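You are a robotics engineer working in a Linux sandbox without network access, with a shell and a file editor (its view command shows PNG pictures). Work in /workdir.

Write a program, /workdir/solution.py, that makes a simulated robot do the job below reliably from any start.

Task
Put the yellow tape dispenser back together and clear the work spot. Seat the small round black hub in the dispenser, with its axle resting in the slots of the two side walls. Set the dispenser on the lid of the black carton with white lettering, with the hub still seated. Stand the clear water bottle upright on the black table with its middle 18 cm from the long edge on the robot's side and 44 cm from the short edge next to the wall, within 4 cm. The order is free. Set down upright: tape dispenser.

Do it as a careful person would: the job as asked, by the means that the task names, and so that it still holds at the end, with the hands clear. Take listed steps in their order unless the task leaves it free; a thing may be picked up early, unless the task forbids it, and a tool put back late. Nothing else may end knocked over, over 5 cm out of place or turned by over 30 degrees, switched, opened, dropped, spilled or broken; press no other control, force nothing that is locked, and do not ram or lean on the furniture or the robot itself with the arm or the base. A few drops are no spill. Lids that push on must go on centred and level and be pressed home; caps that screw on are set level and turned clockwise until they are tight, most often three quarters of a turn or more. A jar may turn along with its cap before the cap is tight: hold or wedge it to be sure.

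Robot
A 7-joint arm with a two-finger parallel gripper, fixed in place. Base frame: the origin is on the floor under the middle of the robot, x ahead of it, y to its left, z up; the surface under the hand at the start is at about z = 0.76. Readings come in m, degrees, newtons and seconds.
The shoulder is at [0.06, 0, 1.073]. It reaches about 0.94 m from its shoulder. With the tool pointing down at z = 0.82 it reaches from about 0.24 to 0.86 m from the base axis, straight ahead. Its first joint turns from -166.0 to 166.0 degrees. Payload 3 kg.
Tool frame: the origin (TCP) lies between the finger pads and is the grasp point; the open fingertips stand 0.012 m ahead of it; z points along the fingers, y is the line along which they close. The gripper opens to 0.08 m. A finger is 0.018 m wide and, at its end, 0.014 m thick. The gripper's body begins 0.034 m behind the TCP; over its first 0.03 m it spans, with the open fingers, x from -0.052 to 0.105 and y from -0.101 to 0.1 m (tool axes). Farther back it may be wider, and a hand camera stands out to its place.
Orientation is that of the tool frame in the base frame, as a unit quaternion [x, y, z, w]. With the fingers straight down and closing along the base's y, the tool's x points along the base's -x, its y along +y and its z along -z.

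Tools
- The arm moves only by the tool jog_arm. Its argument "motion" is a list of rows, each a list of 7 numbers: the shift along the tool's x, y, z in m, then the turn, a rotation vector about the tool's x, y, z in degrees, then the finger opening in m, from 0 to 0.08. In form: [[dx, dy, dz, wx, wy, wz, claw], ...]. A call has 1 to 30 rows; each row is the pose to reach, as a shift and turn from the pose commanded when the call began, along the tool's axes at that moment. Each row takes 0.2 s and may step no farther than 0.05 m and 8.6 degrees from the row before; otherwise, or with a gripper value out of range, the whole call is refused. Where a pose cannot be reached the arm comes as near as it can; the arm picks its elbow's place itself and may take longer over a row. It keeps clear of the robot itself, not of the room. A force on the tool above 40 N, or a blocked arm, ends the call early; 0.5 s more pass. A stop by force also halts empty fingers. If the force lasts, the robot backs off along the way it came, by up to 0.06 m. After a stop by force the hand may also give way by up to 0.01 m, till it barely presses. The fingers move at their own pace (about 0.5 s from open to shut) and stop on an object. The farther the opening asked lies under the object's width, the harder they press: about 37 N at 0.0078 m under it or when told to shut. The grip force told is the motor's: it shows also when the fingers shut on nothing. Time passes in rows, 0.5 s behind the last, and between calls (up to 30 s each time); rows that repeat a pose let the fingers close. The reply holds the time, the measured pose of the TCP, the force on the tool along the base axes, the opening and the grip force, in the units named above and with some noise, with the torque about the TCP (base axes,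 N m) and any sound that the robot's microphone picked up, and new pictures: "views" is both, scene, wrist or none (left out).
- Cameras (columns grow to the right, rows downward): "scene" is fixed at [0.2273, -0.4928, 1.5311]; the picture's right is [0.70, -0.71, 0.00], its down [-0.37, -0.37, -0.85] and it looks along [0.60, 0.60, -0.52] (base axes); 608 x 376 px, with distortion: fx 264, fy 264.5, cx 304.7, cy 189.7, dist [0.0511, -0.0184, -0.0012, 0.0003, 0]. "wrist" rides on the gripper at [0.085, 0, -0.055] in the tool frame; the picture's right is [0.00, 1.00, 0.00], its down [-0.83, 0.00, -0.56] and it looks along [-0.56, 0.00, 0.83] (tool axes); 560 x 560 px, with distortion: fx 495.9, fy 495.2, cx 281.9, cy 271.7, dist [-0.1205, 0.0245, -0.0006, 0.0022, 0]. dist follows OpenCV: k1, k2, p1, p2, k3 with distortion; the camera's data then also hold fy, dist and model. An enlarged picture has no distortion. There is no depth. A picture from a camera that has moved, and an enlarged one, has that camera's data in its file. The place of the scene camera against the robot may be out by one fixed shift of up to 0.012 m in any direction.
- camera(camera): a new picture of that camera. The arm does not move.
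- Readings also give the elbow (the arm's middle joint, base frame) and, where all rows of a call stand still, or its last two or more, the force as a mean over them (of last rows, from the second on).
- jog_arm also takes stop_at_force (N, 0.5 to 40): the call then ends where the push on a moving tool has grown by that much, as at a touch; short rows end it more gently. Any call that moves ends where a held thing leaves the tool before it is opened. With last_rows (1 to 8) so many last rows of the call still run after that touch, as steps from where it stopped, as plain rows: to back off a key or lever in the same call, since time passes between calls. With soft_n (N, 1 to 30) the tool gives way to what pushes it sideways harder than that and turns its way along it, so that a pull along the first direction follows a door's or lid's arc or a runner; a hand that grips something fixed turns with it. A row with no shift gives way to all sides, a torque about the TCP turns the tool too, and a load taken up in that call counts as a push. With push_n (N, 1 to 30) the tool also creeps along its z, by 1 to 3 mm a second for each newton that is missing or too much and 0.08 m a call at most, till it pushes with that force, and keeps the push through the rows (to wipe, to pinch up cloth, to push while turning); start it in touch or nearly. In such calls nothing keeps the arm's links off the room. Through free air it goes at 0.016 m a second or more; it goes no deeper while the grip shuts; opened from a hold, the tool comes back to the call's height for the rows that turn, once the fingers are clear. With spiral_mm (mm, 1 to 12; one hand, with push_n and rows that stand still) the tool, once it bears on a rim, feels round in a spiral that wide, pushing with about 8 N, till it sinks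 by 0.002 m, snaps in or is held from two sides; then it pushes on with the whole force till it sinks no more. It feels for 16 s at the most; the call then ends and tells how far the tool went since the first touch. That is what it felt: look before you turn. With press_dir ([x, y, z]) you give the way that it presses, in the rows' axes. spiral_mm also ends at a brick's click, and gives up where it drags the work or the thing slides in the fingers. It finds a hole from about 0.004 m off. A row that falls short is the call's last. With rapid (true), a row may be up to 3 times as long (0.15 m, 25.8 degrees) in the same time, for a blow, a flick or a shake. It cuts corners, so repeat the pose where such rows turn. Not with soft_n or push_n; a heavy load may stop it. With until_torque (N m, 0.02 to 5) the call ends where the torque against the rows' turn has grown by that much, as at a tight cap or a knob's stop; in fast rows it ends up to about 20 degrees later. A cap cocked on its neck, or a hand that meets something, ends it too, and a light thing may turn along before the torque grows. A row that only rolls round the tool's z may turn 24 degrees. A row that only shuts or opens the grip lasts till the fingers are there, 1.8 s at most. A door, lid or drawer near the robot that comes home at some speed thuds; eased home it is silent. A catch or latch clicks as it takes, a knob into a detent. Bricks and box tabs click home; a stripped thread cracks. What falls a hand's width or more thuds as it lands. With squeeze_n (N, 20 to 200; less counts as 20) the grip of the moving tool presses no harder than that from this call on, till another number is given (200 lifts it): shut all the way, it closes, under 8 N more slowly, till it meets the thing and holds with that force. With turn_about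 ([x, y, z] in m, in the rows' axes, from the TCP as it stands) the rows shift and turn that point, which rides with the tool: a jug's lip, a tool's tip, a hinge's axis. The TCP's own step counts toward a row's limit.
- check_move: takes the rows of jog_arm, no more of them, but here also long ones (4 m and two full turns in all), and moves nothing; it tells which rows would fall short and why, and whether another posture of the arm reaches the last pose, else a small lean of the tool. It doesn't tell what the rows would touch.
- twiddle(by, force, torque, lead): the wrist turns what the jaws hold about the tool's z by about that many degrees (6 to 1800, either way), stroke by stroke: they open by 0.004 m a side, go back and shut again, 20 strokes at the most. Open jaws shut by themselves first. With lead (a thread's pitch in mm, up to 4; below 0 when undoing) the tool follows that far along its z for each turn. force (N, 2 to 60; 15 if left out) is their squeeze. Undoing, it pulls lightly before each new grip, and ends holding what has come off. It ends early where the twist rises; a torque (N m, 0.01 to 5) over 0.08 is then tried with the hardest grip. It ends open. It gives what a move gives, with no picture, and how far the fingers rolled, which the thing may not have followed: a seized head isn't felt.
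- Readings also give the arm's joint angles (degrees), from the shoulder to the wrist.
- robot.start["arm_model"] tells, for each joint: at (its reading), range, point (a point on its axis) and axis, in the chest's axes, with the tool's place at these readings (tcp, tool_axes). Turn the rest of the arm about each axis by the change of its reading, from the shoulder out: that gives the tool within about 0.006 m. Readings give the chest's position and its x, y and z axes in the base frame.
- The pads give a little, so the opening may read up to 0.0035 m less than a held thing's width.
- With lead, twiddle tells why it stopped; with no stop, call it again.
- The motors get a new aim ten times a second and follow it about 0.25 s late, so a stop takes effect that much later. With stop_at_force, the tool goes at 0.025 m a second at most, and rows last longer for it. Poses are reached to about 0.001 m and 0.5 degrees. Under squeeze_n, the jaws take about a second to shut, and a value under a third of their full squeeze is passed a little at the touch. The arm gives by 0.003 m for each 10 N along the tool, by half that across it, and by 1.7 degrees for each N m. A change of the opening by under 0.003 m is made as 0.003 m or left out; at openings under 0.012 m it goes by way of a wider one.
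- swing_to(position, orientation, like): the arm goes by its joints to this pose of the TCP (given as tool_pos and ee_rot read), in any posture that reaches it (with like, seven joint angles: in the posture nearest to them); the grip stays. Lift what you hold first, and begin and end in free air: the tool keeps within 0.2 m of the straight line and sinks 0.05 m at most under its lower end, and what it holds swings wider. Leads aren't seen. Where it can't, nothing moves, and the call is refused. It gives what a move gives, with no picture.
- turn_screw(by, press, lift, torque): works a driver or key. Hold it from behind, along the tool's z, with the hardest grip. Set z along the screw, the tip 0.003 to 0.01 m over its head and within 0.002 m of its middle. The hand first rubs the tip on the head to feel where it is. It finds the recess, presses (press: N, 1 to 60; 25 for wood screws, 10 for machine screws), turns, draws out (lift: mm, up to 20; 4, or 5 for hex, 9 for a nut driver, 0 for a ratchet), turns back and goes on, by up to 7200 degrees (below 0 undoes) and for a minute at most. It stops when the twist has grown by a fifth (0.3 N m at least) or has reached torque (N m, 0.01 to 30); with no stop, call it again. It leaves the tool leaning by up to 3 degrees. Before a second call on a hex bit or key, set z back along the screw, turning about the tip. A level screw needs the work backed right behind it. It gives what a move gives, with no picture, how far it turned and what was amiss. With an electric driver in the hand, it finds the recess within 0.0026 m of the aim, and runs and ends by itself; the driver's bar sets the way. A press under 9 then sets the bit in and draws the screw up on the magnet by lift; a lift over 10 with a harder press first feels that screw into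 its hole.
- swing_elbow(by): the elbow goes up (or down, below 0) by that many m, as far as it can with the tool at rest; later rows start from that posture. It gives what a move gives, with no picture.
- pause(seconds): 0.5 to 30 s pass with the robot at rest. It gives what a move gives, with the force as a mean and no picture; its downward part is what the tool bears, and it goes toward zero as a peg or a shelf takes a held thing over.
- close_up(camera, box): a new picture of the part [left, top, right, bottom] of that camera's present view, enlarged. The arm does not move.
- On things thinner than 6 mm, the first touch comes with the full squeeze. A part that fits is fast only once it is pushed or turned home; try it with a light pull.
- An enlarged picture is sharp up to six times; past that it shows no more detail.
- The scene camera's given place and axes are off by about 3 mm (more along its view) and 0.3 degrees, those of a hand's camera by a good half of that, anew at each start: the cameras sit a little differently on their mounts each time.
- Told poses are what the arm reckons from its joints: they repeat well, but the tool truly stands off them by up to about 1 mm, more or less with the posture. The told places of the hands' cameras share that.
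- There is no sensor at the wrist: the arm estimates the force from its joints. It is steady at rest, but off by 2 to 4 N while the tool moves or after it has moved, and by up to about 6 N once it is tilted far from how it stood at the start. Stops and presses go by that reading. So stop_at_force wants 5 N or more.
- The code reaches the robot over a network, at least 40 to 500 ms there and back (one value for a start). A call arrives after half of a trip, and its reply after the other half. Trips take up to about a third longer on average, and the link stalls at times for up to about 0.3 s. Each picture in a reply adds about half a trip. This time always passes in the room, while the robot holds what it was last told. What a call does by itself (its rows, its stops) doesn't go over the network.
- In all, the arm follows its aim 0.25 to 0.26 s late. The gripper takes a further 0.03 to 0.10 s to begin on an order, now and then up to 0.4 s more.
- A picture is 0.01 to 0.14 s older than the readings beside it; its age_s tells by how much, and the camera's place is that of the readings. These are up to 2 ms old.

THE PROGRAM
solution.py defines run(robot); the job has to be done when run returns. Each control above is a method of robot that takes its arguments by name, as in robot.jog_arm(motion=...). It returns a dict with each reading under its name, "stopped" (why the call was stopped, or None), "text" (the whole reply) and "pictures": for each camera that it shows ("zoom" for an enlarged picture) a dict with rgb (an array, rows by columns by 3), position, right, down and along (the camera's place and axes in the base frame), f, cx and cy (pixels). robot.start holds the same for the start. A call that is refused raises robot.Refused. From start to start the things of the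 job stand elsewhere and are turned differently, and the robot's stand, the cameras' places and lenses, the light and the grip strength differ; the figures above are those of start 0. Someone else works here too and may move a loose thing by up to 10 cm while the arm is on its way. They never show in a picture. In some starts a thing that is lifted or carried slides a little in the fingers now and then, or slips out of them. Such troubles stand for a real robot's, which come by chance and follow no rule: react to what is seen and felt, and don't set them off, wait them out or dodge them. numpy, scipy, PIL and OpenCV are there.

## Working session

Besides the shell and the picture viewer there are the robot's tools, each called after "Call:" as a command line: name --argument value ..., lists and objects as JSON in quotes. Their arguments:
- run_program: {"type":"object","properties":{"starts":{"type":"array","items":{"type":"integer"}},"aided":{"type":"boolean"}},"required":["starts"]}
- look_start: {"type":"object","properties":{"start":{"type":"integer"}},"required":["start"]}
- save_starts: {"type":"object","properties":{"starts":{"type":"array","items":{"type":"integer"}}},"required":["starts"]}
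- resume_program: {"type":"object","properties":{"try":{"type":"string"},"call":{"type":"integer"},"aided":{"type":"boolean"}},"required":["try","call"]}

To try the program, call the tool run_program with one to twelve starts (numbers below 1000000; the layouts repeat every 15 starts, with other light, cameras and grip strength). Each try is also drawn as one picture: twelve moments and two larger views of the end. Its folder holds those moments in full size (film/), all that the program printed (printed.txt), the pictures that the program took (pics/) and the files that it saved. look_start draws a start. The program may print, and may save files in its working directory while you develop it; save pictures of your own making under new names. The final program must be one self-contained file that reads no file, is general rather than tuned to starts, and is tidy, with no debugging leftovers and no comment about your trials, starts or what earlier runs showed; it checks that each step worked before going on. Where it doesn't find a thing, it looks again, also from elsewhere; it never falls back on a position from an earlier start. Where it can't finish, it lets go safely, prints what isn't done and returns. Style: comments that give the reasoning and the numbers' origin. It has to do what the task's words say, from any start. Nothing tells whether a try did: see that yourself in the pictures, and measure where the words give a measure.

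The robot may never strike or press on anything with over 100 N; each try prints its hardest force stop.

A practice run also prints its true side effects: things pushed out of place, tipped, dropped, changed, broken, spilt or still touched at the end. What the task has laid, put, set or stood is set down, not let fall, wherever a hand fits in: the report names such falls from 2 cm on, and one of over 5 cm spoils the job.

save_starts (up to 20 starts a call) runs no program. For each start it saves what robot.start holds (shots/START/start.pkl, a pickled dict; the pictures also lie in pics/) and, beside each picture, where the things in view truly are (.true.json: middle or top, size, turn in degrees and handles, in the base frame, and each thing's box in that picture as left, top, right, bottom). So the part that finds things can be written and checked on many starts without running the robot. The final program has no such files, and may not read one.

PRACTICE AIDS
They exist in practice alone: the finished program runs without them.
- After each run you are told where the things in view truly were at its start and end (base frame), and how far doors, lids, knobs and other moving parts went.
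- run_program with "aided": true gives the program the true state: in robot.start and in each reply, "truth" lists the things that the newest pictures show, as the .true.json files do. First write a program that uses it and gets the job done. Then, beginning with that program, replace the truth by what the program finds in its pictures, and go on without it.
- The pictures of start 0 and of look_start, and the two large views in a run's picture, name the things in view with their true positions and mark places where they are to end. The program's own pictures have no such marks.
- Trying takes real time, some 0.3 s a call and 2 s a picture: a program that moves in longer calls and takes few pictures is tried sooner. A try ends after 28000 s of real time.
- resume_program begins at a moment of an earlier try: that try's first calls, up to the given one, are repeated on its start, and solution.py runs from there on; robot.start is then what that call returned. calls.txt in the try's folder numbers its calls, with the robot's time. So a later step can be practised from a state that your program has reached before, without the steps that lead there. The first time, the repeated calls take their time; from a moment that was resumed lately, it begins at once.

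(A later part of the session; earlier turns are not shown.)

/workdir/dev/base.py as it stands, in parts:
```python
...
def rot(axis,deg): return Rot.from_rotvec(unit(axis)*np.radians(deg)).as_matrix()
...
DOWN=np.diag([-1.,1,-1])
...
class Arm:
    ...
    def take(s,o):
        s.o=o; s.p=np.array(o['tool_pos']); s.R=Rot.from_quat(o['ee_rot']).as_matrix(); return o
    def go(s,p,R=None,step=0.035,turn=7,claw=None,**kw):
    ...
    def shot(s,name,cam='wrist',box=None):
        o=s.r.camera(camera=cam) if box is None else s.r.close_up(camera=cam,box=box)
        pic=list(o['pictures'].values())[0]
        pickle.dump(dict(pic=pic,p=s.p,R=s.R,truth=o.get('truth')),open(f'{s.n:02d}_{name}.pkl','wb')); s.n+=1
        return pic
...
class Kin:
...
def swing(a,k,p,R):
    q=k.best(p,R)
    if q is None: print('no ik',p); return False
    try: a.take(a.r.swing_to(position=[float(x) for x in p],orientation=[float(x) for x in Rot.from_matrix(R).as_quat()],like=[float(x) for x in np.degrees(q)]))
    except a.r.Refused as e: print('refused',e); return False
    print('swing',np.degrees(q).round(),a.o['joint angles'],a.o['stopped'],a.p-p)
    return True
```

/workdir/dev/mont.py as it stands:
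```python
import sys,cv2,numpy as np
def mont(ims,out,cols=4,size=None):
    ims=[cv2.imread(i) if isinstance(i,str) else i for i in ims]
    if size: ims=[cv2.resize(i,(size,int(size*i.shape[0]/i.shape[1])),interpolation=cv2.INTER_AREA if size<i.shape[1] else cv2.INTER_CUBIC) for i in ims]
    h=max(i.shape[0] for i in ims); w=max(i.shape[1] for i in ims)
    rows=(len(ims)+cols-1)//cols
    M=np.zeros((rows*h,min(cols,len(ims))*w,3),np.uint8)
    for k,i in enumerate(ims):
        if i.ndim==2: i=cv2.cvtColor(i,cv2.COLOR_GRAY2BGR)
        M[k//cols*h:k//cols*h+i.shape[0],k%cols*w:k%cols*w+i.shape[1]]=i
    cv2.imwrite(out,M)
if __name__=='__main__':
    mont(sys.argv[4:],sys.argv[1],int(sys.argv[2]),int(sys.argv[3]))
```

Call:
run_program --starts '[0]' --aided true

```text
start 0: the program ran to its end; ended at 42 s after 36 calls; force stops 0; side effects: none; picture: runs/005_start0/film.png
truly, at the start (base frame, m): tape hub middle [0.565, -0.065, 0.781], turned 120.0 degrees; tape dispenser middle [0.795, -0.095, 0.811], turned 171.0 degrees; water bottle middle [0.722, 0.361, 0.878], turned 38.0 degrees; black work table top [0.61, -0.187, 0.76], turned 90.0 degrees
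truly, at the end (base frame, m): tape hub middle [0.565, -0.065, 0.781], turned 120.0 degrees; dispenser hub seat top [0.79, -0.128, 0.796], turned 171.0 degrees; tape dispenser middle [0.795, -0.095, 0.811], turned 171.0 degrees; water bottle middle [0.722, 0.361, 0.878], turned 38.0 degrees; black work table top [0.61, -0.187, 0.76], turned 90.0 degrees; front old tape scrap middle [0.838, -0.062, 0.788], turned -99.0 degrees; rear old tape scrap middle [0.749, -0.151, 0.79], turned 81.0 degrees; fondant heart middle [0.874, -0.172, 0.761], turned -175.0 degrees; icing crumb middle [0.824, -0.209, 0.761], turned -110.0 degrees; curled film scrap middle [0.884, -0.209, 0.762], turned 75.0 degrees; cake scraper middle [0.897, -0.314, 0.762], turned 90.0 degrees; birthday candle pack middle [0.617, 0.158, 0.769], turned 90.0 degrees; bottle cap middle [0.722, 0.361, 0.991], turned 38.0 degrees
swing [-12.  -5.   3. 150. -13.  -1.  13.] [-14.4, -5.0, 5.5, 150.1, -13.7, -0.6, 13.8] None [ 4.05324143e-04 -9.13917444e-05  1.61060410e-04]
None [ 0.58859468 -0.06230861  0.92873894] [ 0.5885 -0.0621  0.9293] [-27.5, 10.6, 10.6, 132.6, -114.2, -3.4, 106.7]
None [ 0.63928281 -0.10412874  0.91721976] [ 0.6391 -0.1036  0.9154] [-25.0, 19.2, 4.0, 126.1, -91.8, -6.2, 81.1]
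swing [-3. 25. -5. 81.  2. 79.  1.] [-3.6, 25.0, -4.5, 80.4, 1.9, 79.2, 0.7] None [0.00025003 0.00064274 0.00025837]
None [ 0.72644997 -0.08414274  1.00954163] [ 0.7265 -0.0839  1.0095] [-3.7, 27.2, -4.3, 88.9, 2.2, 68.1, 0.4]
None [ 0.75108247 -0.12183607  0.96658119] [ 0.7512 -0.1227  0.9664] [-6.6, 35.7, -4.7, 81.7, 3.3, 67.1, -2.6]
swing [  5.  46.  -1.  49. -33.  93. -76.] [5.4, 46.4, -1.5, 48.6, -32.2, 93.4, -76.3] None [ 5.73284558e-04  1.74410969e-05 -1.04435438e-03]
None [ 0.80112672 -0.05631744  1.01764435] [ 0.8011 -0.0567  1.0193] [4.8, 45.8, -1.3, 60.3, -32.6, 83.8, -70.5]
None [ 0.79612705 -0.08931531  0.96664435] [ 0.7965 -0.0885  0.9663] [2.3, 45.9, -1.9, 67.8, -33.6, 75.5, -69.1]
swing [-21.  41.   8.  59.   1.  82. -97.] [-22.3, 40.6, 9.5, 58.8, -0.7, 81.4, -96.0] None [ 2.85608166e-04 -3.94670805e-05 -7.33701856e-05]
None [ 0.77891439 -0.19656053  0.99447337] [ 0.7782 -0.1963  0.9954] [-22.8, 41.8, 9.4, 68.4, -0.6, 71.1, -96.5]
None [ 0.7799479  -0.19146647  0.95751209] [ 0.7804 -0.1912  0.9567] [-22.7, 43.2, 9.5, 71.8, -0.7, 65.9, -96.4]
no ik [ 0.76230861 -0.30140532  1.00873894]
swing [-21.  42.   2.  56.  32.  89.  78.] [-20.6, 42.2, 2.4, 55.8, 32.1, 88.6, 77.5] None [ 2.67154422e-05 -4.17441097e-04 -4.43543841e-05]
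None [ 0.78887328 -0.13368256  1.01764435] [ 0.7891 -0.1329  1.0177] [-20.1, 43.3, 2.3, 65.2, 33.0, 79.9, 72.2]
None [ 0.78387295 -0.16668469  0.96664435] [ 0.7835 -0.1675  0.9668] [-22.3, 47.4, 1.8, 65.0, 33.2, 78.0, 67.8]
swing [  8.  45.  -7.  52.  -5.  85. 102.] [10.4, 45.6, -11.4, 51.9, -2.4, 85.2, 101.6] None [-0.0006259  -0.00066795 -0.00011328]
None [0.8135259  0.02196795 0.98481328] [0.8142 0.0228 0.9854] [9.0, 46.0, -7.9, 62.4, -5.0, 74.1, 103.6]
None [ 0.80188871 -0.05293763  0.9513884 ] [ 0.8018 -0.0531  0.951 ] [4.5, 43.9, -9.2, 71.6, -4.6, 66.3, 98.9]
no ik [0.82769139 0.11140532 1.00873894]
```

View /workdir/v/m.png

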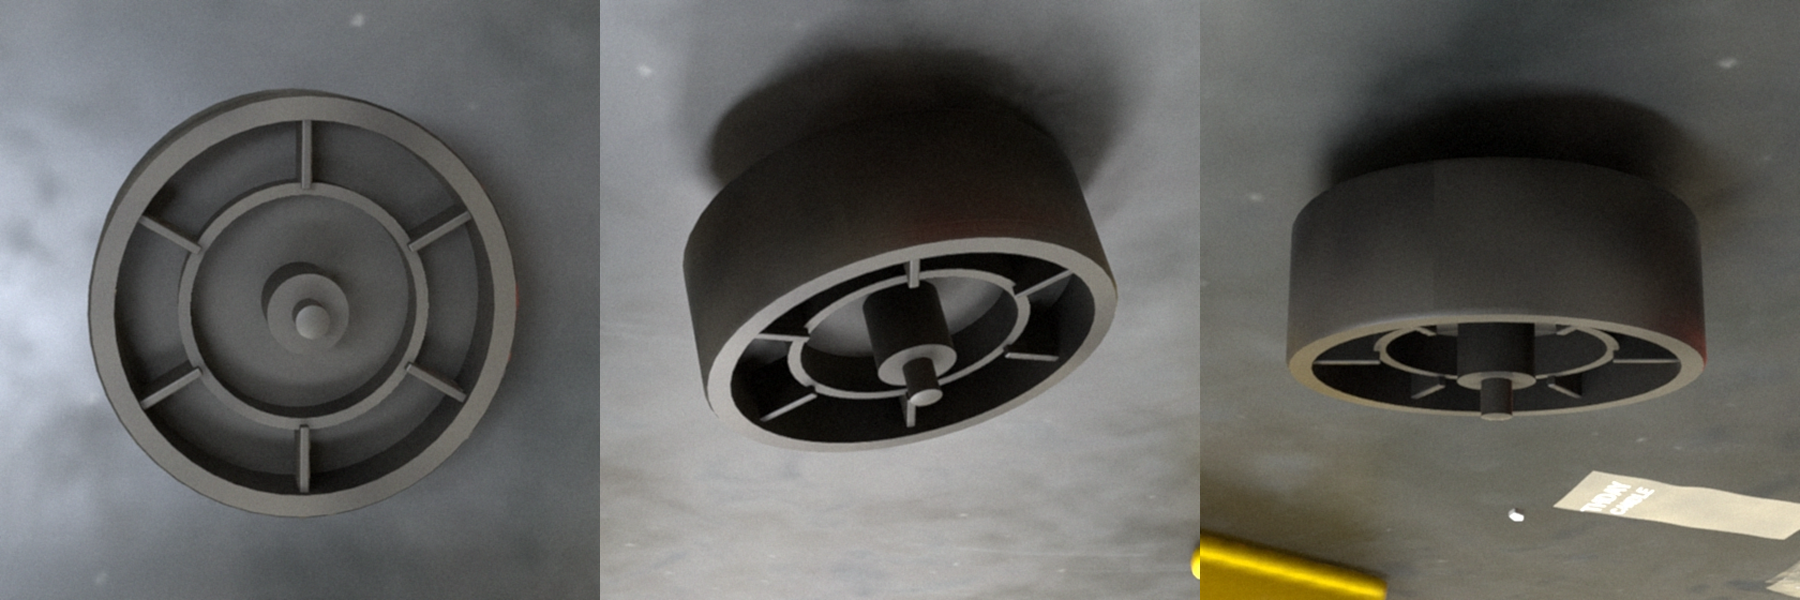

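```bash
cd /workdir; ls runs/005_start0/*.pkl; python3 -c "
import cv2; print(cv2.imread('runs/004_start0/pics/002_zoom.png').shape)"; cat runs/004_start0/pics/002_zoom.json; python3 dev/mont.py v/m.png 4 500 $(ls runs/005_start0/pics/*zoom*.png)
```

```text
runs/005_start0/00_disp.pkl
runs/005_start0/01_seat.pkl
runs/005_start0/02_disp.pkl
runs/005_start0/03_seat.pkl
runs/005_start0/04_disp.pkl
runs/005_start0/05_seat.pkl
runs/005_start0/06_disp.pkl
runs/005_start0/07_seat.pkl
runs/005_start0/08_disp.pkl
runs/005_start0/09_seat.pkl
runs/005_start0/10_disp.pkl
runs/005_start0/11_seat.pkl
(560, 560, 3)
{"position": [0.5654, -0.0648, 1.0216], "right": [0.003, 1.0, -0.005], "down": [1.0, -0.003, -0.0032], "along": [-0.0032, -0.005, -1.0], "f": 1221.7, "cx": 280.2, "cy": 279.0, "age_s": 0.035}
```

View /workdir/v/m.png

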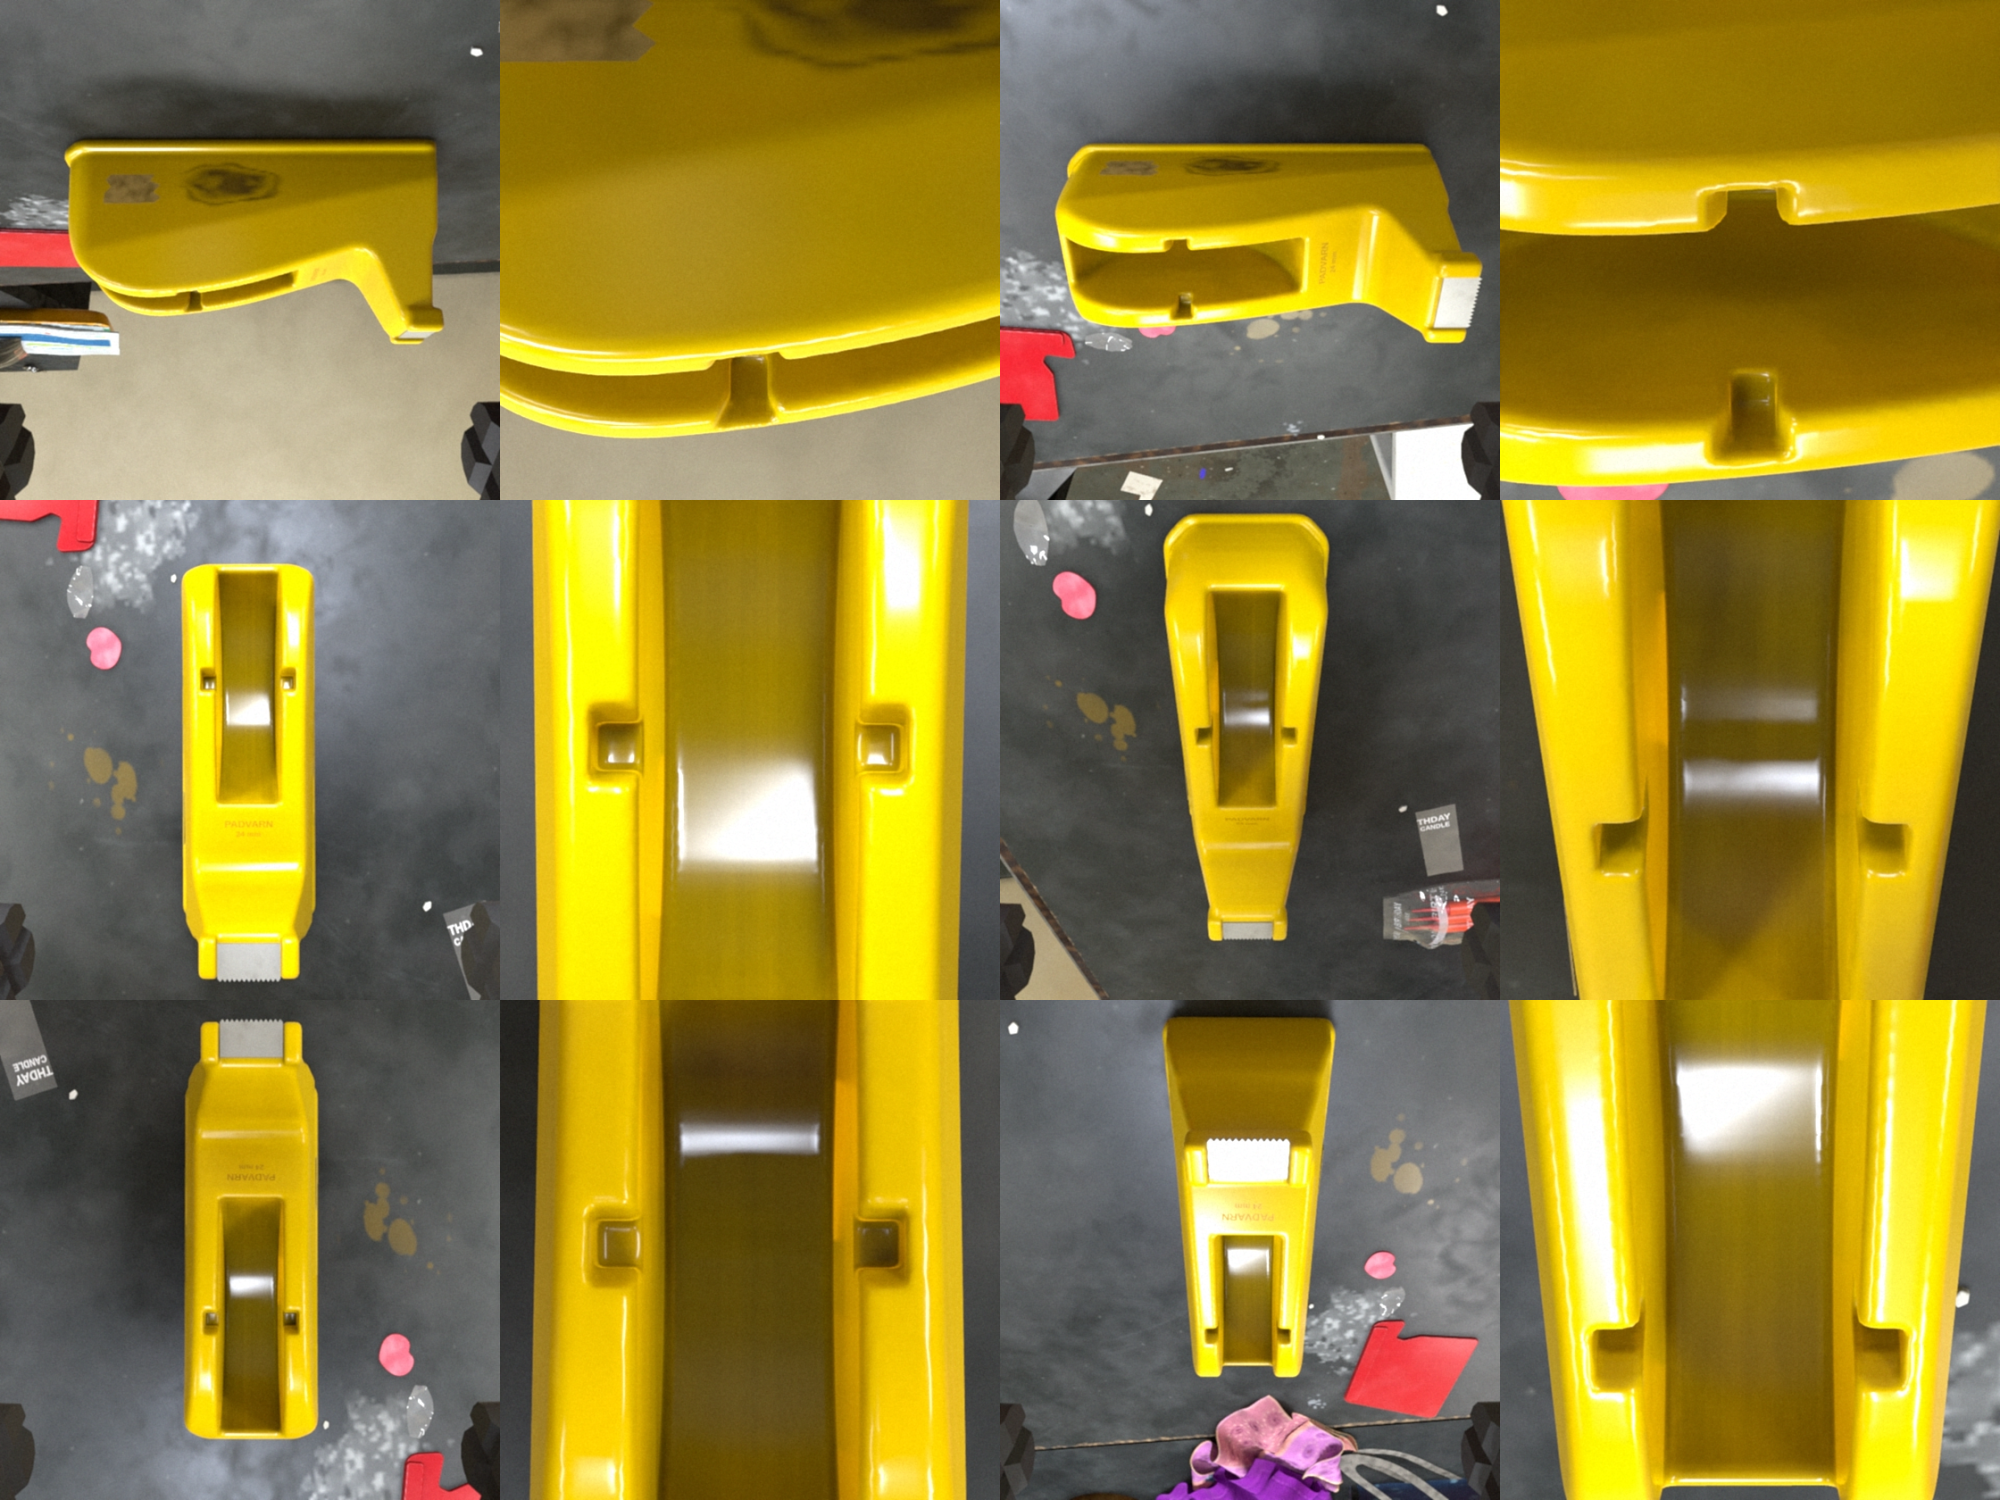

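```bash
cd /workdir; cat > dev/geo.py <<'EOF'
import numpy as np,cv2,pickle,glob
from base import *
def proj(pic,P):
    P=np.asarray(P,float); d=P-pic['position']; z=d@pic['along']; x=d@pic['right']/z; y=d@pic['down']/z
    if pic.get('dist') is not None:
        k1,k2,p1,p2,k3=pic['dist']; r=x*x+y*y; g=1+r*(k1+r*(k2+r*k3))
        x,y=x*g+2*p1*x*y+p2*(r+2*x*x),y*g+p1*(r+2*y*y)+2*p2*x*y
    return np.stack([pic['f']*x+pic['cx'],pic.get('fy',pic['f'])*y+pic['cy']],-1)
def rays(pic,uv):
    uv=np.asarray(uv,float); K=np.array([[pic['f'],0,pic['cx']],[0,pic.get('fy',pic['f']),pic['cy']],[0,0,1]])
    n=cv2.undistortPoints(uv.reshape(-1,1,2),K,np.array(pic['dist'],float) if pic.get('dist') is not None else None).reshape(uv.shape)
    d=n[...,:1]*pic['right']+n[...,1:]*pic['down']+pic['along']; return d/np.linalg.norm(d,axis=-1,keepdims=True)
def tri(obs):
    A=np.zeros((3,3));b=np.zeros(3)
    for pic,uv in obs:
        d=rays(pic,uv); M=np.eye(3)-np.outer(d,d); A+=M;b+=M@pic['position']
    p=np.linalg.solve(A,b); return p,[np.round(proj(pic,p)-uv,1) for pic,uv in obs]
def load(pat): return [pickle.load(open(f,'rb'))['pic'] for f in sorted(glob.glob(pat))]
EOF
cat > dev/hull.py <<'EOF'
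from geo import *
from mont import mont
pics=load('runs/005_start0/*disp.pkl')+load('runs/003_start0/*disp.pkl')
c=np.array([0.795,-0.095,0.76]); U=rot(Z,81)@X; V=np.cross(Z,U)
u=np.arange(-0.12,0.12,0.001);v=np.arange(-0.05,0.0501,0.001);z=np.arange(0,0.11,0.001)
G=np.stack(np.meshgrid(u,v,z,indexing='ij'),-1); occ=np.ones(G.shape[:3],bool)
for pic in pics:
    h=cv2.cvtColor(pic['rgb'],cv2.COLOR_RGB2HSV); m=((h[...,0]>15)&(h[...,0]<35)&(h[...,1]>150)).astype(np.uint8)
    cs,_=cv2.findContours(m,cv2.RETR_EXTERNAL,cv2.CHAIN_APPROX_NONE); m[:]=0; cv2.drawContours(m,[max(cs,key=cv2.contourArea)],0,1,-1)
    for s in (1,-1):
        P=c+G[...,:1]*U+s*G[...,1:2]*V+G[...,2:]*Z
        uv=np.clip(np.round(proj(pic,P)).astype(int),0,559); 
        ok=cv2.dilate(m,np.ones((3,3)))[uv[...,1],uv[...,0]]>0
        if s==1: occ&=ok
np.save('v/occ.npy',occ)
for i in range(10,len(u)-8,6):
    o=occ[i]
    if o.any():
        print(f'u={u[i]*1000:5.0f} top {z[o.any(0)].max()*1000:4.0f} ',' '.join((f'{v[o[:,k]].min()*1000:3.0f}..{v[o[:,k]].max()*1000:2.0f}' if o[:,k].any() else '   -   ') for k in (2,10,20,30,40,50,60,70,80,90,98)))
EOF
cd /workdir && PYTHONPATH=dev python3 dev/hull.py
cat > dev/t.py <<'EOF'
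from geo import *
P=load('runs/005_start0/*.pkl')
c=np.array([0.795,-0.095,0.76]); U=rot(Z,81)@X; V=np.cross(Z,U)
def T(name,*obs):
    o=[(P[k],(np.array([x-500*(k%4),y-500*(k//4)])+0.5)*1.12-0.5) for k,x,y in obs]
    p,e=tri(o); d=p-c; print(name,np.round([d@U*1000,d@V*1000,d[2]*1000],1),np.abs(e).max())
T('well front far',(2,1303,292),(4,218,803),(6,1219,806),(8,280,1198),(10,1274,1235))
T('well front near',(2,1306,238),(4,279,803),(6,1277,806),(8,222,1198),(10,1223,1235))
T('well rear far',(4,220,572),(6,1211,590),(8,279,1432))
T('well rear near',(4,278,572),(6,1282,590),(8,222,1432))
T('slot far outer front',(3,1790,462),(5,588,790),(7,1597,872),(9,910,1205),(11,1908,1328))
T('slot far outer rear',(3,1707,460),(5,588,705),(7,1592,823),(9,910,1288),(11,1905,1392))
T('slot near outer front',(3,1795,182),(5,912,790),(7,1908,873),(9,585,1205),(11,1590,1328))
T('slot far bottom inner front',(3,1775,372),(5,638,770),(9,858,1220))
T('slot far bottom inner rear',(3,1731,372),(5,638,722),(9,858,1267))
T('blade far tip',(2,1473,330),(4,217,981),(8,283,1020),(10,1290,1140))
T('blade near tip',(2,1482,279),(4,282,981),(8,219,1020),(10,1207,1140))
T('blade far root',(2,1435,325),(4,217,943),(8,283,1057),(10,1288,1180))
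EOF
PYTHONPATH=dev python3 dev/t.py
```

```text
Traceback (most recent call last):
  File "/workdir/dev/hull.py", line 1, in <module>
    from geo import *
  File "/workdir/dev/geo.py", line 1, in <module>
    import numpy as np,cv2,pickle,glob
ModuleNotFoundError: No module named 'cv2'
Traceback (most recent call last):
  File "/workdir/dev/t.py", line 1, in <module>
    from geo import *
  File "/workdir/dev/geo.py", line 1, in <module>
    import numpy as np,cv2,pickle,glob
ModuleNotFoundError: No module named 'cv2'
```

```bash
cd /workdir; echo $PYTHONPATH; python3 dev/hull.py; python3 dev/t.py
```

```text
u= -104 top   42  -30..31 -30..30 -30..26 -29..24 -27..20    -       -       -       -       -       -   
u=  -98 top   60  -40..38 -40..37 -37..34 -34..34 -32..32 -31..30  17..23    -       -       -       -   
u=  -92 top   70  -41..40 -40..39 -39..38 -37..36 -37..36 -35..34 -33..33 -19..25    -       -       -   
u=  -86 top   76  -42..40 -41..39 -39..38 -37..37 -36..36 -35..34 -34..33 -32..32    -       -       -   
u=  -80 top   80  -42..40 -41..39 -39..38 -38..37 -36..35 -35..34 -33..33 -32..32 -24..29    -       -   
u=  -74 top   83  -42..40 -41..39 -39..38 -38..37 -35..35 -35..34 -32..33 -27..32 -29..30    -       -   
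u=  -68 top   87  -42..40 -41..39 -39..38 -38..37 -36..35 -34..34 -31..33 -26..32 -27..30    -       -   
u=  -62 top   91  -42..40 -41..39 -39..38 -38..37 -37..35 -34..34 -33..33 -26..31 -21..29  16..28    -   
u=  -56 top   95  -42..40 -41..39 -39..38 -38..37 -37..35 -34..34 -33..33 -32..32 -20..30  15..28    -   
u=  -50 top   97  -42..40 -41..39 -39..38 -38..37 -37..35 -35..34 -32..33 -32..31 -20..29  -8..28    -   
u=  -44 top   97  -42..40 -41..39 -39..38 -38..37 -37..35 -35..34 -32..33 -31..31 -24..29  -7..27    -   
u=  -38 top   97  -42..40 -41..39 -39..38 -38..37 -37..36 -35..35 -33..33 -31..31 -29..29  -5..27    -   
u=  -32 top   97  -42..40 -41..39 -39..38 -38..37 -37..36 -35..35 -33..33 -31..31 -29..29  -1..27    -   
u=  -26 top   96  -42..40 -41..39 -39..38 -38..37 -36..36 -35..35 -33..33 -30..31 -28..29   1..27    -   
u=  -20 top   95  -42..40 -41..39 -39..38 -38..37 -37..36 -35..34 -33..32 -31..31 -27..29   6..27    -   
u=  -14 top   94  -42..40 -41..39 -39..38 -38..37 -37..36 -35..35 -33..33 -31..31 -27..29  10..27    -   
u=   -8 top   93  -42..40 -41..39 -39..38 -38..37 -36..36 -35..35 -33..32 -31..31 -23..29  14..27    -   
u=   -2 top   92  -42..40 -41..39 -39..38 -37..37 -36..36 -35..34 -33..32 -31..31 -19..29  18..27    -   
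u=    4 top   90  -42..40 -40..39 -39..38 -37..37 -36..36 -34..34 -32..32 -30..31 -15..29  25..26    -   
u=   10 top   89  -42..40 -41..39 -39..38 -37..37 -36..36 -34..34 -31..32 -29..30  -9..29    -       -   
u=   16 top   87  -42..40 -41..39 -39..38 -37..37 -36..36 -34..34 -32..32 -29..31  -1..29    -       -   
u=   22 top   85  -42..40 -41..39 -39..38 -37..37 -35..35 -34..34 -32..32 -28..30   5..29    -       -   
u=   28 top   83  -42..41 -40..40 -39..39 -37..37 -35..36 -34..33 -32..32 -27..30  13..29    -       -   
u=   34 top   82  -41..41 -40..40 -39..38 -37..37 -36..36 -33..33 -32..32 -19..29  20..28    -       -   
u=   40 top   80  -41..41 -40..40 -39..38 -38..37 -36..35 -33..34 -31..30 -11..30  26..28    -       -   
u=   46 top   79  -41..41 -40..40 -39..38 -37..37 -36..36 -34..32 -30..32  -5..30    -       -       -   
u=   52 top   79  -41..41 -40..40 -38..38 -37..37 -35..34 -34..33 -30..32  -4..29    -       -       -   
u=   58 top   85  -41..41 -40..40 -39..38 -37..35 -35..35 -34..33 -29..31  -5..29  16..26    -       -   
u=   64 top   95  -41..41 -40..40 -38..37 -37..37 -16..35 -14..33 -30..31 -17..28   0..25  14..23    -   
u=   70 top  104  -31..40 -27..39 -23..38 -14..36 -35..34 -34..33 -32..30 -28..27 -17..24  -3..22  10..20
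u=   76 top  109  -30..41 -20..40 -22..38 -18..36 -13..35  -9..32 -31..29 -29..26 -26..24 -19..22  -8..21
u=   82 top  104  -31..41 -27..40 -22..38 -18..36 -13..34  -9..31  -4..28   1..26 -22..24 -23..21 -21..21
u=   88 top  105  -31..41 -28..39  15..37  15..35  15..33  15..30  15..28  15..25  15..23 -24..22 -21..22
u=   94 top  105  -41..41 -40..40 -39..37 -37..34  15..33  15..30  15..27  15..25  15..23  15..21  15..22
u=  100 top  104  -40..40 -39..37 -38..36 -36..35 -34..32 -30..29 -26..21  17..19    -       -     15..21
u=  106 top   38     -     16..27  16..26  18..22    -       -       -       -       -       -       -   
well front far [ 26.7 -15.2  69. ] 6.2
well front near [26.8 14.5 68. ] 5.4
well rear far [-94.6 -15.2  60.4] 1.4
well rear near [-94.6  14.8  60.4] 1.3
slot far outer front [-28.3 -23.8  83. ] 7.6
slot far outer rear [-40.6 -23.5  84.6] 9.5
slot near outer front [-28.2  23.4  82.4] 6.6
slot far bottom inner front [-30.3 -17.3  69.6] 8.5
slot far bottom inner rear [-37.6 -17.3  69.5] 8.3
blade far tip [103.9 -14.5 102.9] 2.7
blade near tip [103.4  14.2 102.7] 1.5
blade far root [ 86.8 -14.3 101.7] 2.4
```

```bash
cd /workdir && cat > dev/ex1.py <<'EOF'
def proj(pic,P):
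    P=np.asarray(P,float); d=P-pic['position']; z=d@pic['along']; x=d@pic['right']/z; y=d@pic['down']/z
    return np.stack([pic['f']*x+pic['cx'],pic.get('fy',pic['f'])*y+pic['cy']],-1)
def run(robot):
    a=Arm(robot); k=Kin(robot.start); sc=robot.start['pictures']['scene']
    def zoom(p,w,name):
        u,v=proj(sc,p); a.shot(name,'scene',[int(u-w),int(v-w),int(u+w),int(v+w)])
    def rep(t):
        o=a.take(robot.pause(seconds=0.6)); print(t,o['tool_pos'],o['ft_force'],o['ft_torque'],o['finger_gap'],o['grasp_force'],[ (x['centre'],x['yaw'],x['tilt']) for x in robot.camera(camera='scene')['truth'] if x['name']=='tape dispenser'])
    p=np.array([0.55,-0.17,1.38])
    for az in (-45,45,135):
        swing(a,k,p,rot(Z,az)@DOWN); zoom(p+[0,0,0.1],85,'hand')
    d=np.array([0.795,-0.095,0.76]); U=rot(Z,81)@X
    R=rot(Z,81)@DOWN
    for u,z in ((-0.034,0.075),(0.0,0.066)):
        g=d+u*U+z*Z
        swing(a,k,g+[0,0,0.08],R); a.go(g,R,stop_at_force=10); rep('open')
        a.go(a.p,claw=0.0); rep('shut')
        a.go(g+[0,0,0.03],step=0.01); rep('lifted'); zoom(g,45,'lift'); rep('later')
        a.go(g,step=0.01); a.go(a.p,claw=0.08); rep('released'); a.go(g+[0,0,0.08])
    b=np.array([0.722,0.361,0.988]); R=rot(Z,90)@rot(Y,-20)@DOWN
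    swing(a,k,b+[0,-0.05,0.12],R); a.shot('bottle'); a.go(b-0.05*R[:,2]);a.go(b,stop_at_force=8); rep('open'); a.go(a.p,claw=0.0,squeeze_n=20); rep('shut')
    a.go(b+[0,0,0.02],step=0.01); rep('lifted'); zoom(b,50,'bottle'); a.shot('bottle'); a.go(b,step=0.01); a.go(a.p,claw=0.08); rep('released'); a.go(b-0.08*R[:,2])
EOF
cat dev/base.py dev/ex1.py > solution.py
```

```text
(no output)
```

Call:
run_program --starts '[0]' --aided true

```text
start 0: the program crashed; ended at 2 s after 2 calls; force stops 0; side effects: none; picture: runs/006_start0/film.png
truly, at the start (base frame, m): tape hub middle [0.565, -0.065, 0.781], turned 120.0 degrees; tape dispenser middle [0.795, -0.095, 0.811], turned 171.0 degrees; water bottle middle [0.722, 0.361, 0.878], turned 38.0 degrees; black work table top [0.61, -0.187, 0.76], turned 90.0 degrees
truly, at the end (base frame, m): tape hub middle [0.565, -0.065, 0.781], turned 120.0 degrees; dispenser hub seat top [0.79, -0.128, 0.796], turned 171.0 degrees; tape dispenser middle [0.795, -0.095, 0.811], turned 171.0 degrees; carton top top [0.719, 0.548, 1.034], turned 90.0 degrees; water bottle middle [0.722, 0.361, 0.878], turned 38.0 degrees; black work table top [0.61, -0.187, 0.76], turned 90.0 degrees
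swing [-19.   2.  -0.  69.   0. 109.  26.] [-17.3, 1.8, -1.8, 69.7, -0.1, 108.3, 26.1] None [ 0.0006  0.0003 -0.0004]
Traceback (most recent call last):
  File "solution.py", line 87, in run
    swing(a,k,p,rot(Z,az)@DOWN); zoom(p+[0,0,0.1],85,'hand')
                                 ~~~~^^^^^^^^^^^^^^^^^^^^^^^
  File "solution.py", line 82, in zoom
    u,v=proj(sc,p); a.shot(name,'scene',[int(u-w),int(v-w),int(u+w),int(v+w)])
                    ~~~~~~^^^^^^^^^^^^^^^^^^^^^^^^^^^^^^^^^^^^^^^^^^^^^^^^^^^^
  File "solution.py", line 26, in shot
    o=s.r.camera(camera=cam) if box is None else s.r.close_up(camera=cam,box=box)
                                                 ~~~~~~~~~~~~^^^^^^^^^^^^^^^^^^^^
Refused: -19 is not a number from 0 to 376
```

```bash
cd /workdir && sed -i 's/p=np.array(\[0.55,-0.17,1.38\])/p=np.array([0.55,-0.17,1.25])/; s/zoom(p+\[0,0,0.1\],85/zoom(p+[0,0,0.1],75/' dev/ex1.py && cat dev/base.py dev/ex1.py > solution.py
```

```text
(no output)
```

Call:
run_program --starts '[0]' --aided true

```text
start 0: the program ran to its end; ended at 68 s after 61 calls; force stops 0; side effects: none; picture: runs/007_start0/film.png
truly, at the start (base frame, m): tape hub middle [0.565, -0.065, 0.781], turned 120.0 degrees; tape dispenser middle [0.795, -0.095, 0.811], turned 171.0 degrees; water bottle middle [0.722, 0.361, 0.878], turned 38.0 degrees; black work table top [0.61, -0.187, 0.76], turned 90.0 degrees
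truly, at the end (base frame, m): tape hub middle [0.565, -0.065, 0.781], turned 120.0 degrees; tape dispenser middle [0.795, -0.098, 0.811], turned 171.0 degrees; carton top top [0.719, 0.548, 1.034], turned 90.0 degrees; water bottle middle [0.722, 0.36, 0.878], turned 38.0 degrees; black work table top [0.61, -0.187, 0.76], turned 90.0 degrees; bottle cap middle [0.722, 0.36, 0.991], turned 38.0 degrees; carton lid middle [0.719, 0.546, 1.033], turned to -0.0 degrees (shut 0.0, open 115.0); decorating set carton middle [0.719, 0.548, 0.985], turned 90.0 degrees; berry filling pail lid middle [0.603, 0.552, 0.936], turned 82.0 degrees; icing crumb middle [0.616, 0.38, 0.761], turned 150.0 degrees; glaze pail middle [0.792, 0.545, 0.846], turned 32.0 degrees; bucket lid middle [0.406, 0.453, 1.038], turned 90.0 degrees; berry filling pail middle [0.603, 0.552, 0.846], turned 82.0 degrees; birthday candle pack middle [0.617, 0.158, 0.769], turned 90.0 degrees; red bucket middle [0.406, 0.453, 0.888], turned 90.0 degrees
truly, parts that move: carton lid turns from 0 (shut) to 115 (open) degrees: -0 at the start, -0 to -0 on the way, -0 at the end
swing [-20.  -7.   1. 100.   0.  87.  26.] [-18.5, -7.0, -0.5, 100.3, -0.1, 86.9, 26.2] None [ 0.0003  0.0006 -0.0005]
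swing [-19.  -7.  -0. 100.  -0.  87. -64.] [-13.7, -7.0, -5.0, 100.2, -0.7, 87.0, -63.7] None [ 0.e+00 -2.e-04  1.e-04]
swing [ -19.   -7.    0.  100.    0.   87. -154.] [-15.7, -7.0, -3.2, 100.3, -0.3, 86.8, -154.0] None [ 4.e-04 -3.e-04  1.e-04]
swing [-14.  44.   6.  76.  -5.  60. -89.] [-14.3, 44.2, 6.0, 76.0, -5.0, 60.1, -88.2] None [-2.81228189e-04 -4.18596420e-04 -1.00000000e-04]
open [0.7901, -0.1283, 0.8351] [-0.8, 0.5, 0.0] [-0.11, -0.08, 0.05] 0.0799 0.1 [([0.795, -0.095, 0.811], 171.0, 0)]
shut [0.7896, -0.1281, 0.8349] [1.1, 0.8, 0.4] [-0.11, 0.08, -0.05] 0.0617 37.0 [([0.795, -0.095, 0.811], 171.0, 0)]
lifted [0.7902, -0.1287, 0.8654] [-2.3, -0.4, -7.4] [0.07, -0.17, -0.01] 0.0617 37.2 [([0.794, -0.101, 0.832], 171.0, 14)]
later [0.7902, -0.1287, 0.8654] [-2.9, -0.6, -6.9] [0.1, -0.19, 0.08] 0.0617 36.9 [([0.794, -0.101, 0.832], 171.0, 14)]
released [0.7898, -0.1301, 0.8364] [-2.8, -2.1, -2.6] [0.19, -0.11, -0.1] 0.0795 0.0 [([0.795, -0.097, 0.811], 171.0, 0)]
swing [-11.  45.   6.  76.  -5.  59. -86.] [-12.5, 45.0, 7.0, 76.1, -5.6, 59.1, -85.8] None [ 0.0002 -0.0003 -0.0002]
open [0.7953, -0.0947, 0.826] [-1.9, -0.2, -1.2] [-0.04, -0.17, -0.04] 0.0795 0.0 [([0.795, -0.097, 0.811], 171.0, 0)]
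shut [0.7952, -0.0947, 0.8261] [-4.5, -0.1, -0.1] [-0.07, -0.36, 0.03] 0.0624 36.6 [([0.795, -0.097, 0.811], 171.0, 0)]
lifted [0.7942, -0.0947, 0.8561] [-2.0, 0.1, -10.7] [-0.17, -0.17, -0.1] 0.0624 37.2 [([0.794, -0.097, 0.841], 171.0, 0)]
later [0.7942, -0.0947, 0.8561] [-2.1, 0.2, -11.0] [-0.18, -0.2, -0.1] 0.0624 37.1 [([0.794, -0.097, 0.841], 171.0, 0)]
released [0.7949, -0.0956, 0.8262] [-2.6, -0.8, -0.4] [0.04, -0.34, 0.11] 0.0795 0.0 [([0.795, -0.098, 0.811], 171.0, 0)]
swing [ 20.  29.   2.  76.  19.  69. -75.] [20.4, 28.9, 0.6, 75.4, 19.7, 69.5, -75.1] None [-0.0005  0.0011  0.    ]
open [0.7211, 0.3606, 0.9883] [-1.1, -1.9, -1.0] [0.18, -0.01, -0.19] 0.0795 0.1 [([0.795, -0.098, 0.811], 171.0, 0)]
shut [0.7219, 0.3612, 0.9877] [-1.7, -1.6, -0.3] [-0.01, -0.15, -0.24] 0.0304 18.0 [([0.795, -0.098, 0.811], 171.0, 0)]
lifted [0.7216, 0.3611, 1.0081] [-2.2, -1.7, -1.5] [0.11, -0.13, -0.28] 0.0304 18.4 [([0.795, -0.098, 0.811], 171.0, 0)]
released [0.722, 0.361, 0.9877] [-1.0, -1.2, -1.3] [0.13, -0.21, -0.09] 0.0799 0.1 [([0.795, -0.098, 0.811], 171.0, 0)]
```

```bash
cd /workdir; python3 dev/mont.py v/m.png 3 560 $(ls runs/007_start0/pics/*zoom*.png)
```

```text
(no output)
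```

View /workdir/v/m.png

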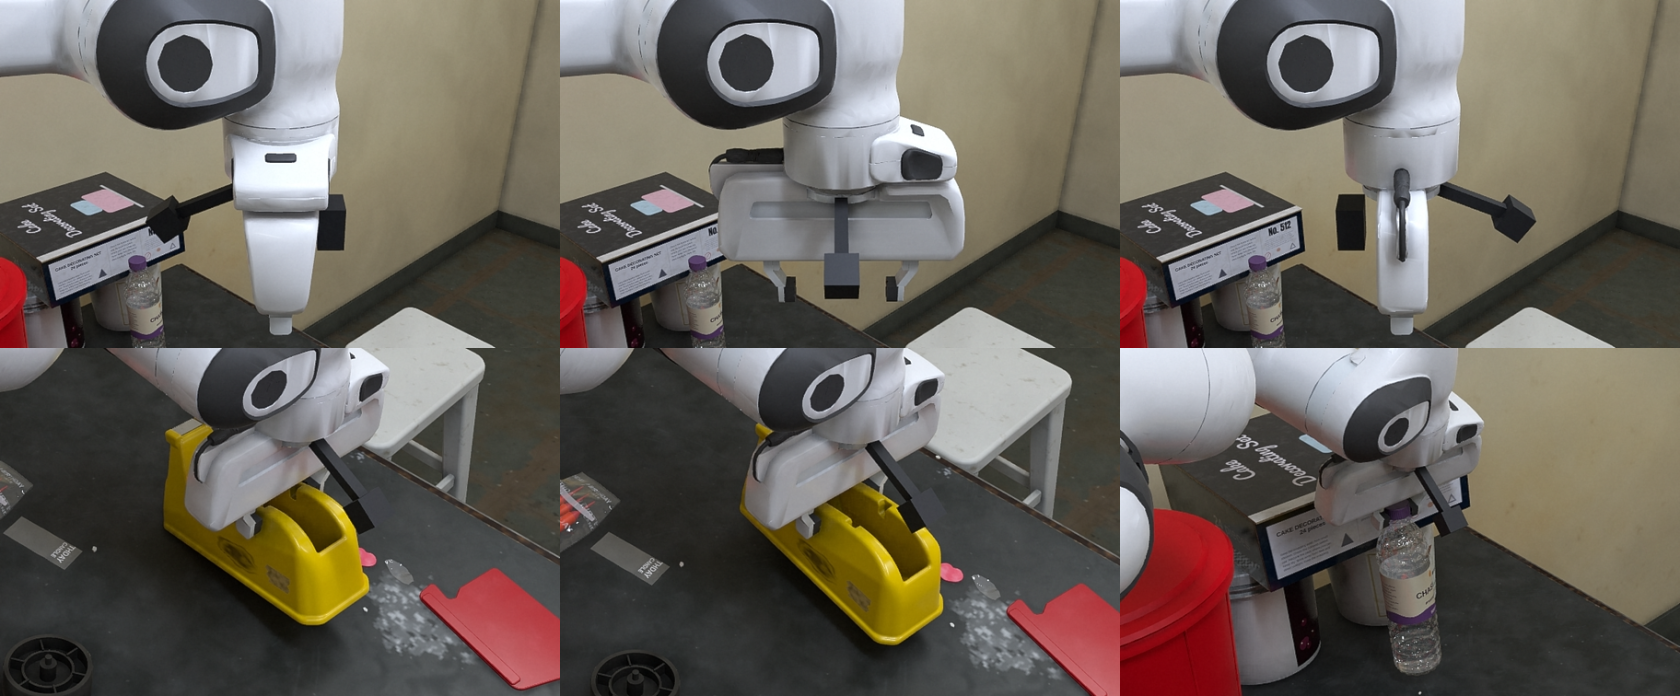

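```bash
cd /workdir; cat > dev/t.py <<'EOF'
from geo import *
from mont import mont
def ortho(pic,O,A,B,ra,rb,res):
    a=np.arange(ra[0],ra[1],res); b=np.arange(rb[1],rb[0],-res)
    P=O+a[None,:,None]*A+b[:,None,None]*B
    uv=proj(pic,P).astype(np.float32); im=cv2.remap(pic['rgb'][...,::-1].copy(),uv[...,0],uv[...,1],cv2.INTER_CUBIC)
    for k in range(int(np.ceil(ra[0]*50)),int(ra[1]*50)+1):
        x=int((k/50-ra[0])/res); cv2.line(im,(x,0),(x,im.shape[0]),(255,128,0) if k else (0,0,255),1); cv2.putText(im,str(k*20),(x+1,12),0,0.4,(0,255,0))
    for k in range(int(np.ceil(rb[0]*50)),int(rb[1]*50)+1):
        y=int((rb[1]-k/50)/res); cv2.line(im,(0,y),(im.shape[1],y),(255,128,0) if k else (0,0,255),1); cv2.putText(im,str(k*20),(1,y-1),0,0.4,(0,255,0))
    return im
if __name__=='__main__':
    ims=[]
    for f in ('00_hand','02_hand'):
        d=pickle.load(open(f'runs/007_start0/{f}.pkl','rb'))
        print(d['R'].T@(d['pic']['position']-d['p']))
        ims.append(ortho(d['pic'],d['p'],d['R'][:,0],-d['R'][:,2],(-0.08,0.12),(-0.03,0.15),0.0004))
    P=load('runs/005_start0/*.pkl'); c=np.array([0.795,-0.095,0.76]); U=rot(Z,81)@X; V=np.cross(Z,U)
    ims.append(ortho(P[0],c+0.028*V,U,Z,(-0.11,0.11),(-0.01,0.12),0.0003))
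    ims.append(ortho(P[0],c+0.021*V,U,Z,(-0.11,0.11),(-0.01,0.12),0.0003))
    s=pickle.load(open('shots/6/start.pkl','rb'))['pictures']['wrist']
    ims.append(ortho(s,np.array([0.719,0.448,1.034]),X,Y,(-0.17,0.17),(-0.17,0.17),0.00075))
    mont(ims,'v/m.png',2)
EOF
python3 dev/t.py
```

```text
[-0.00088124 -0.45802108 -0.28005541]
[-0.00156205  0.45672176 -0.28064863]
```

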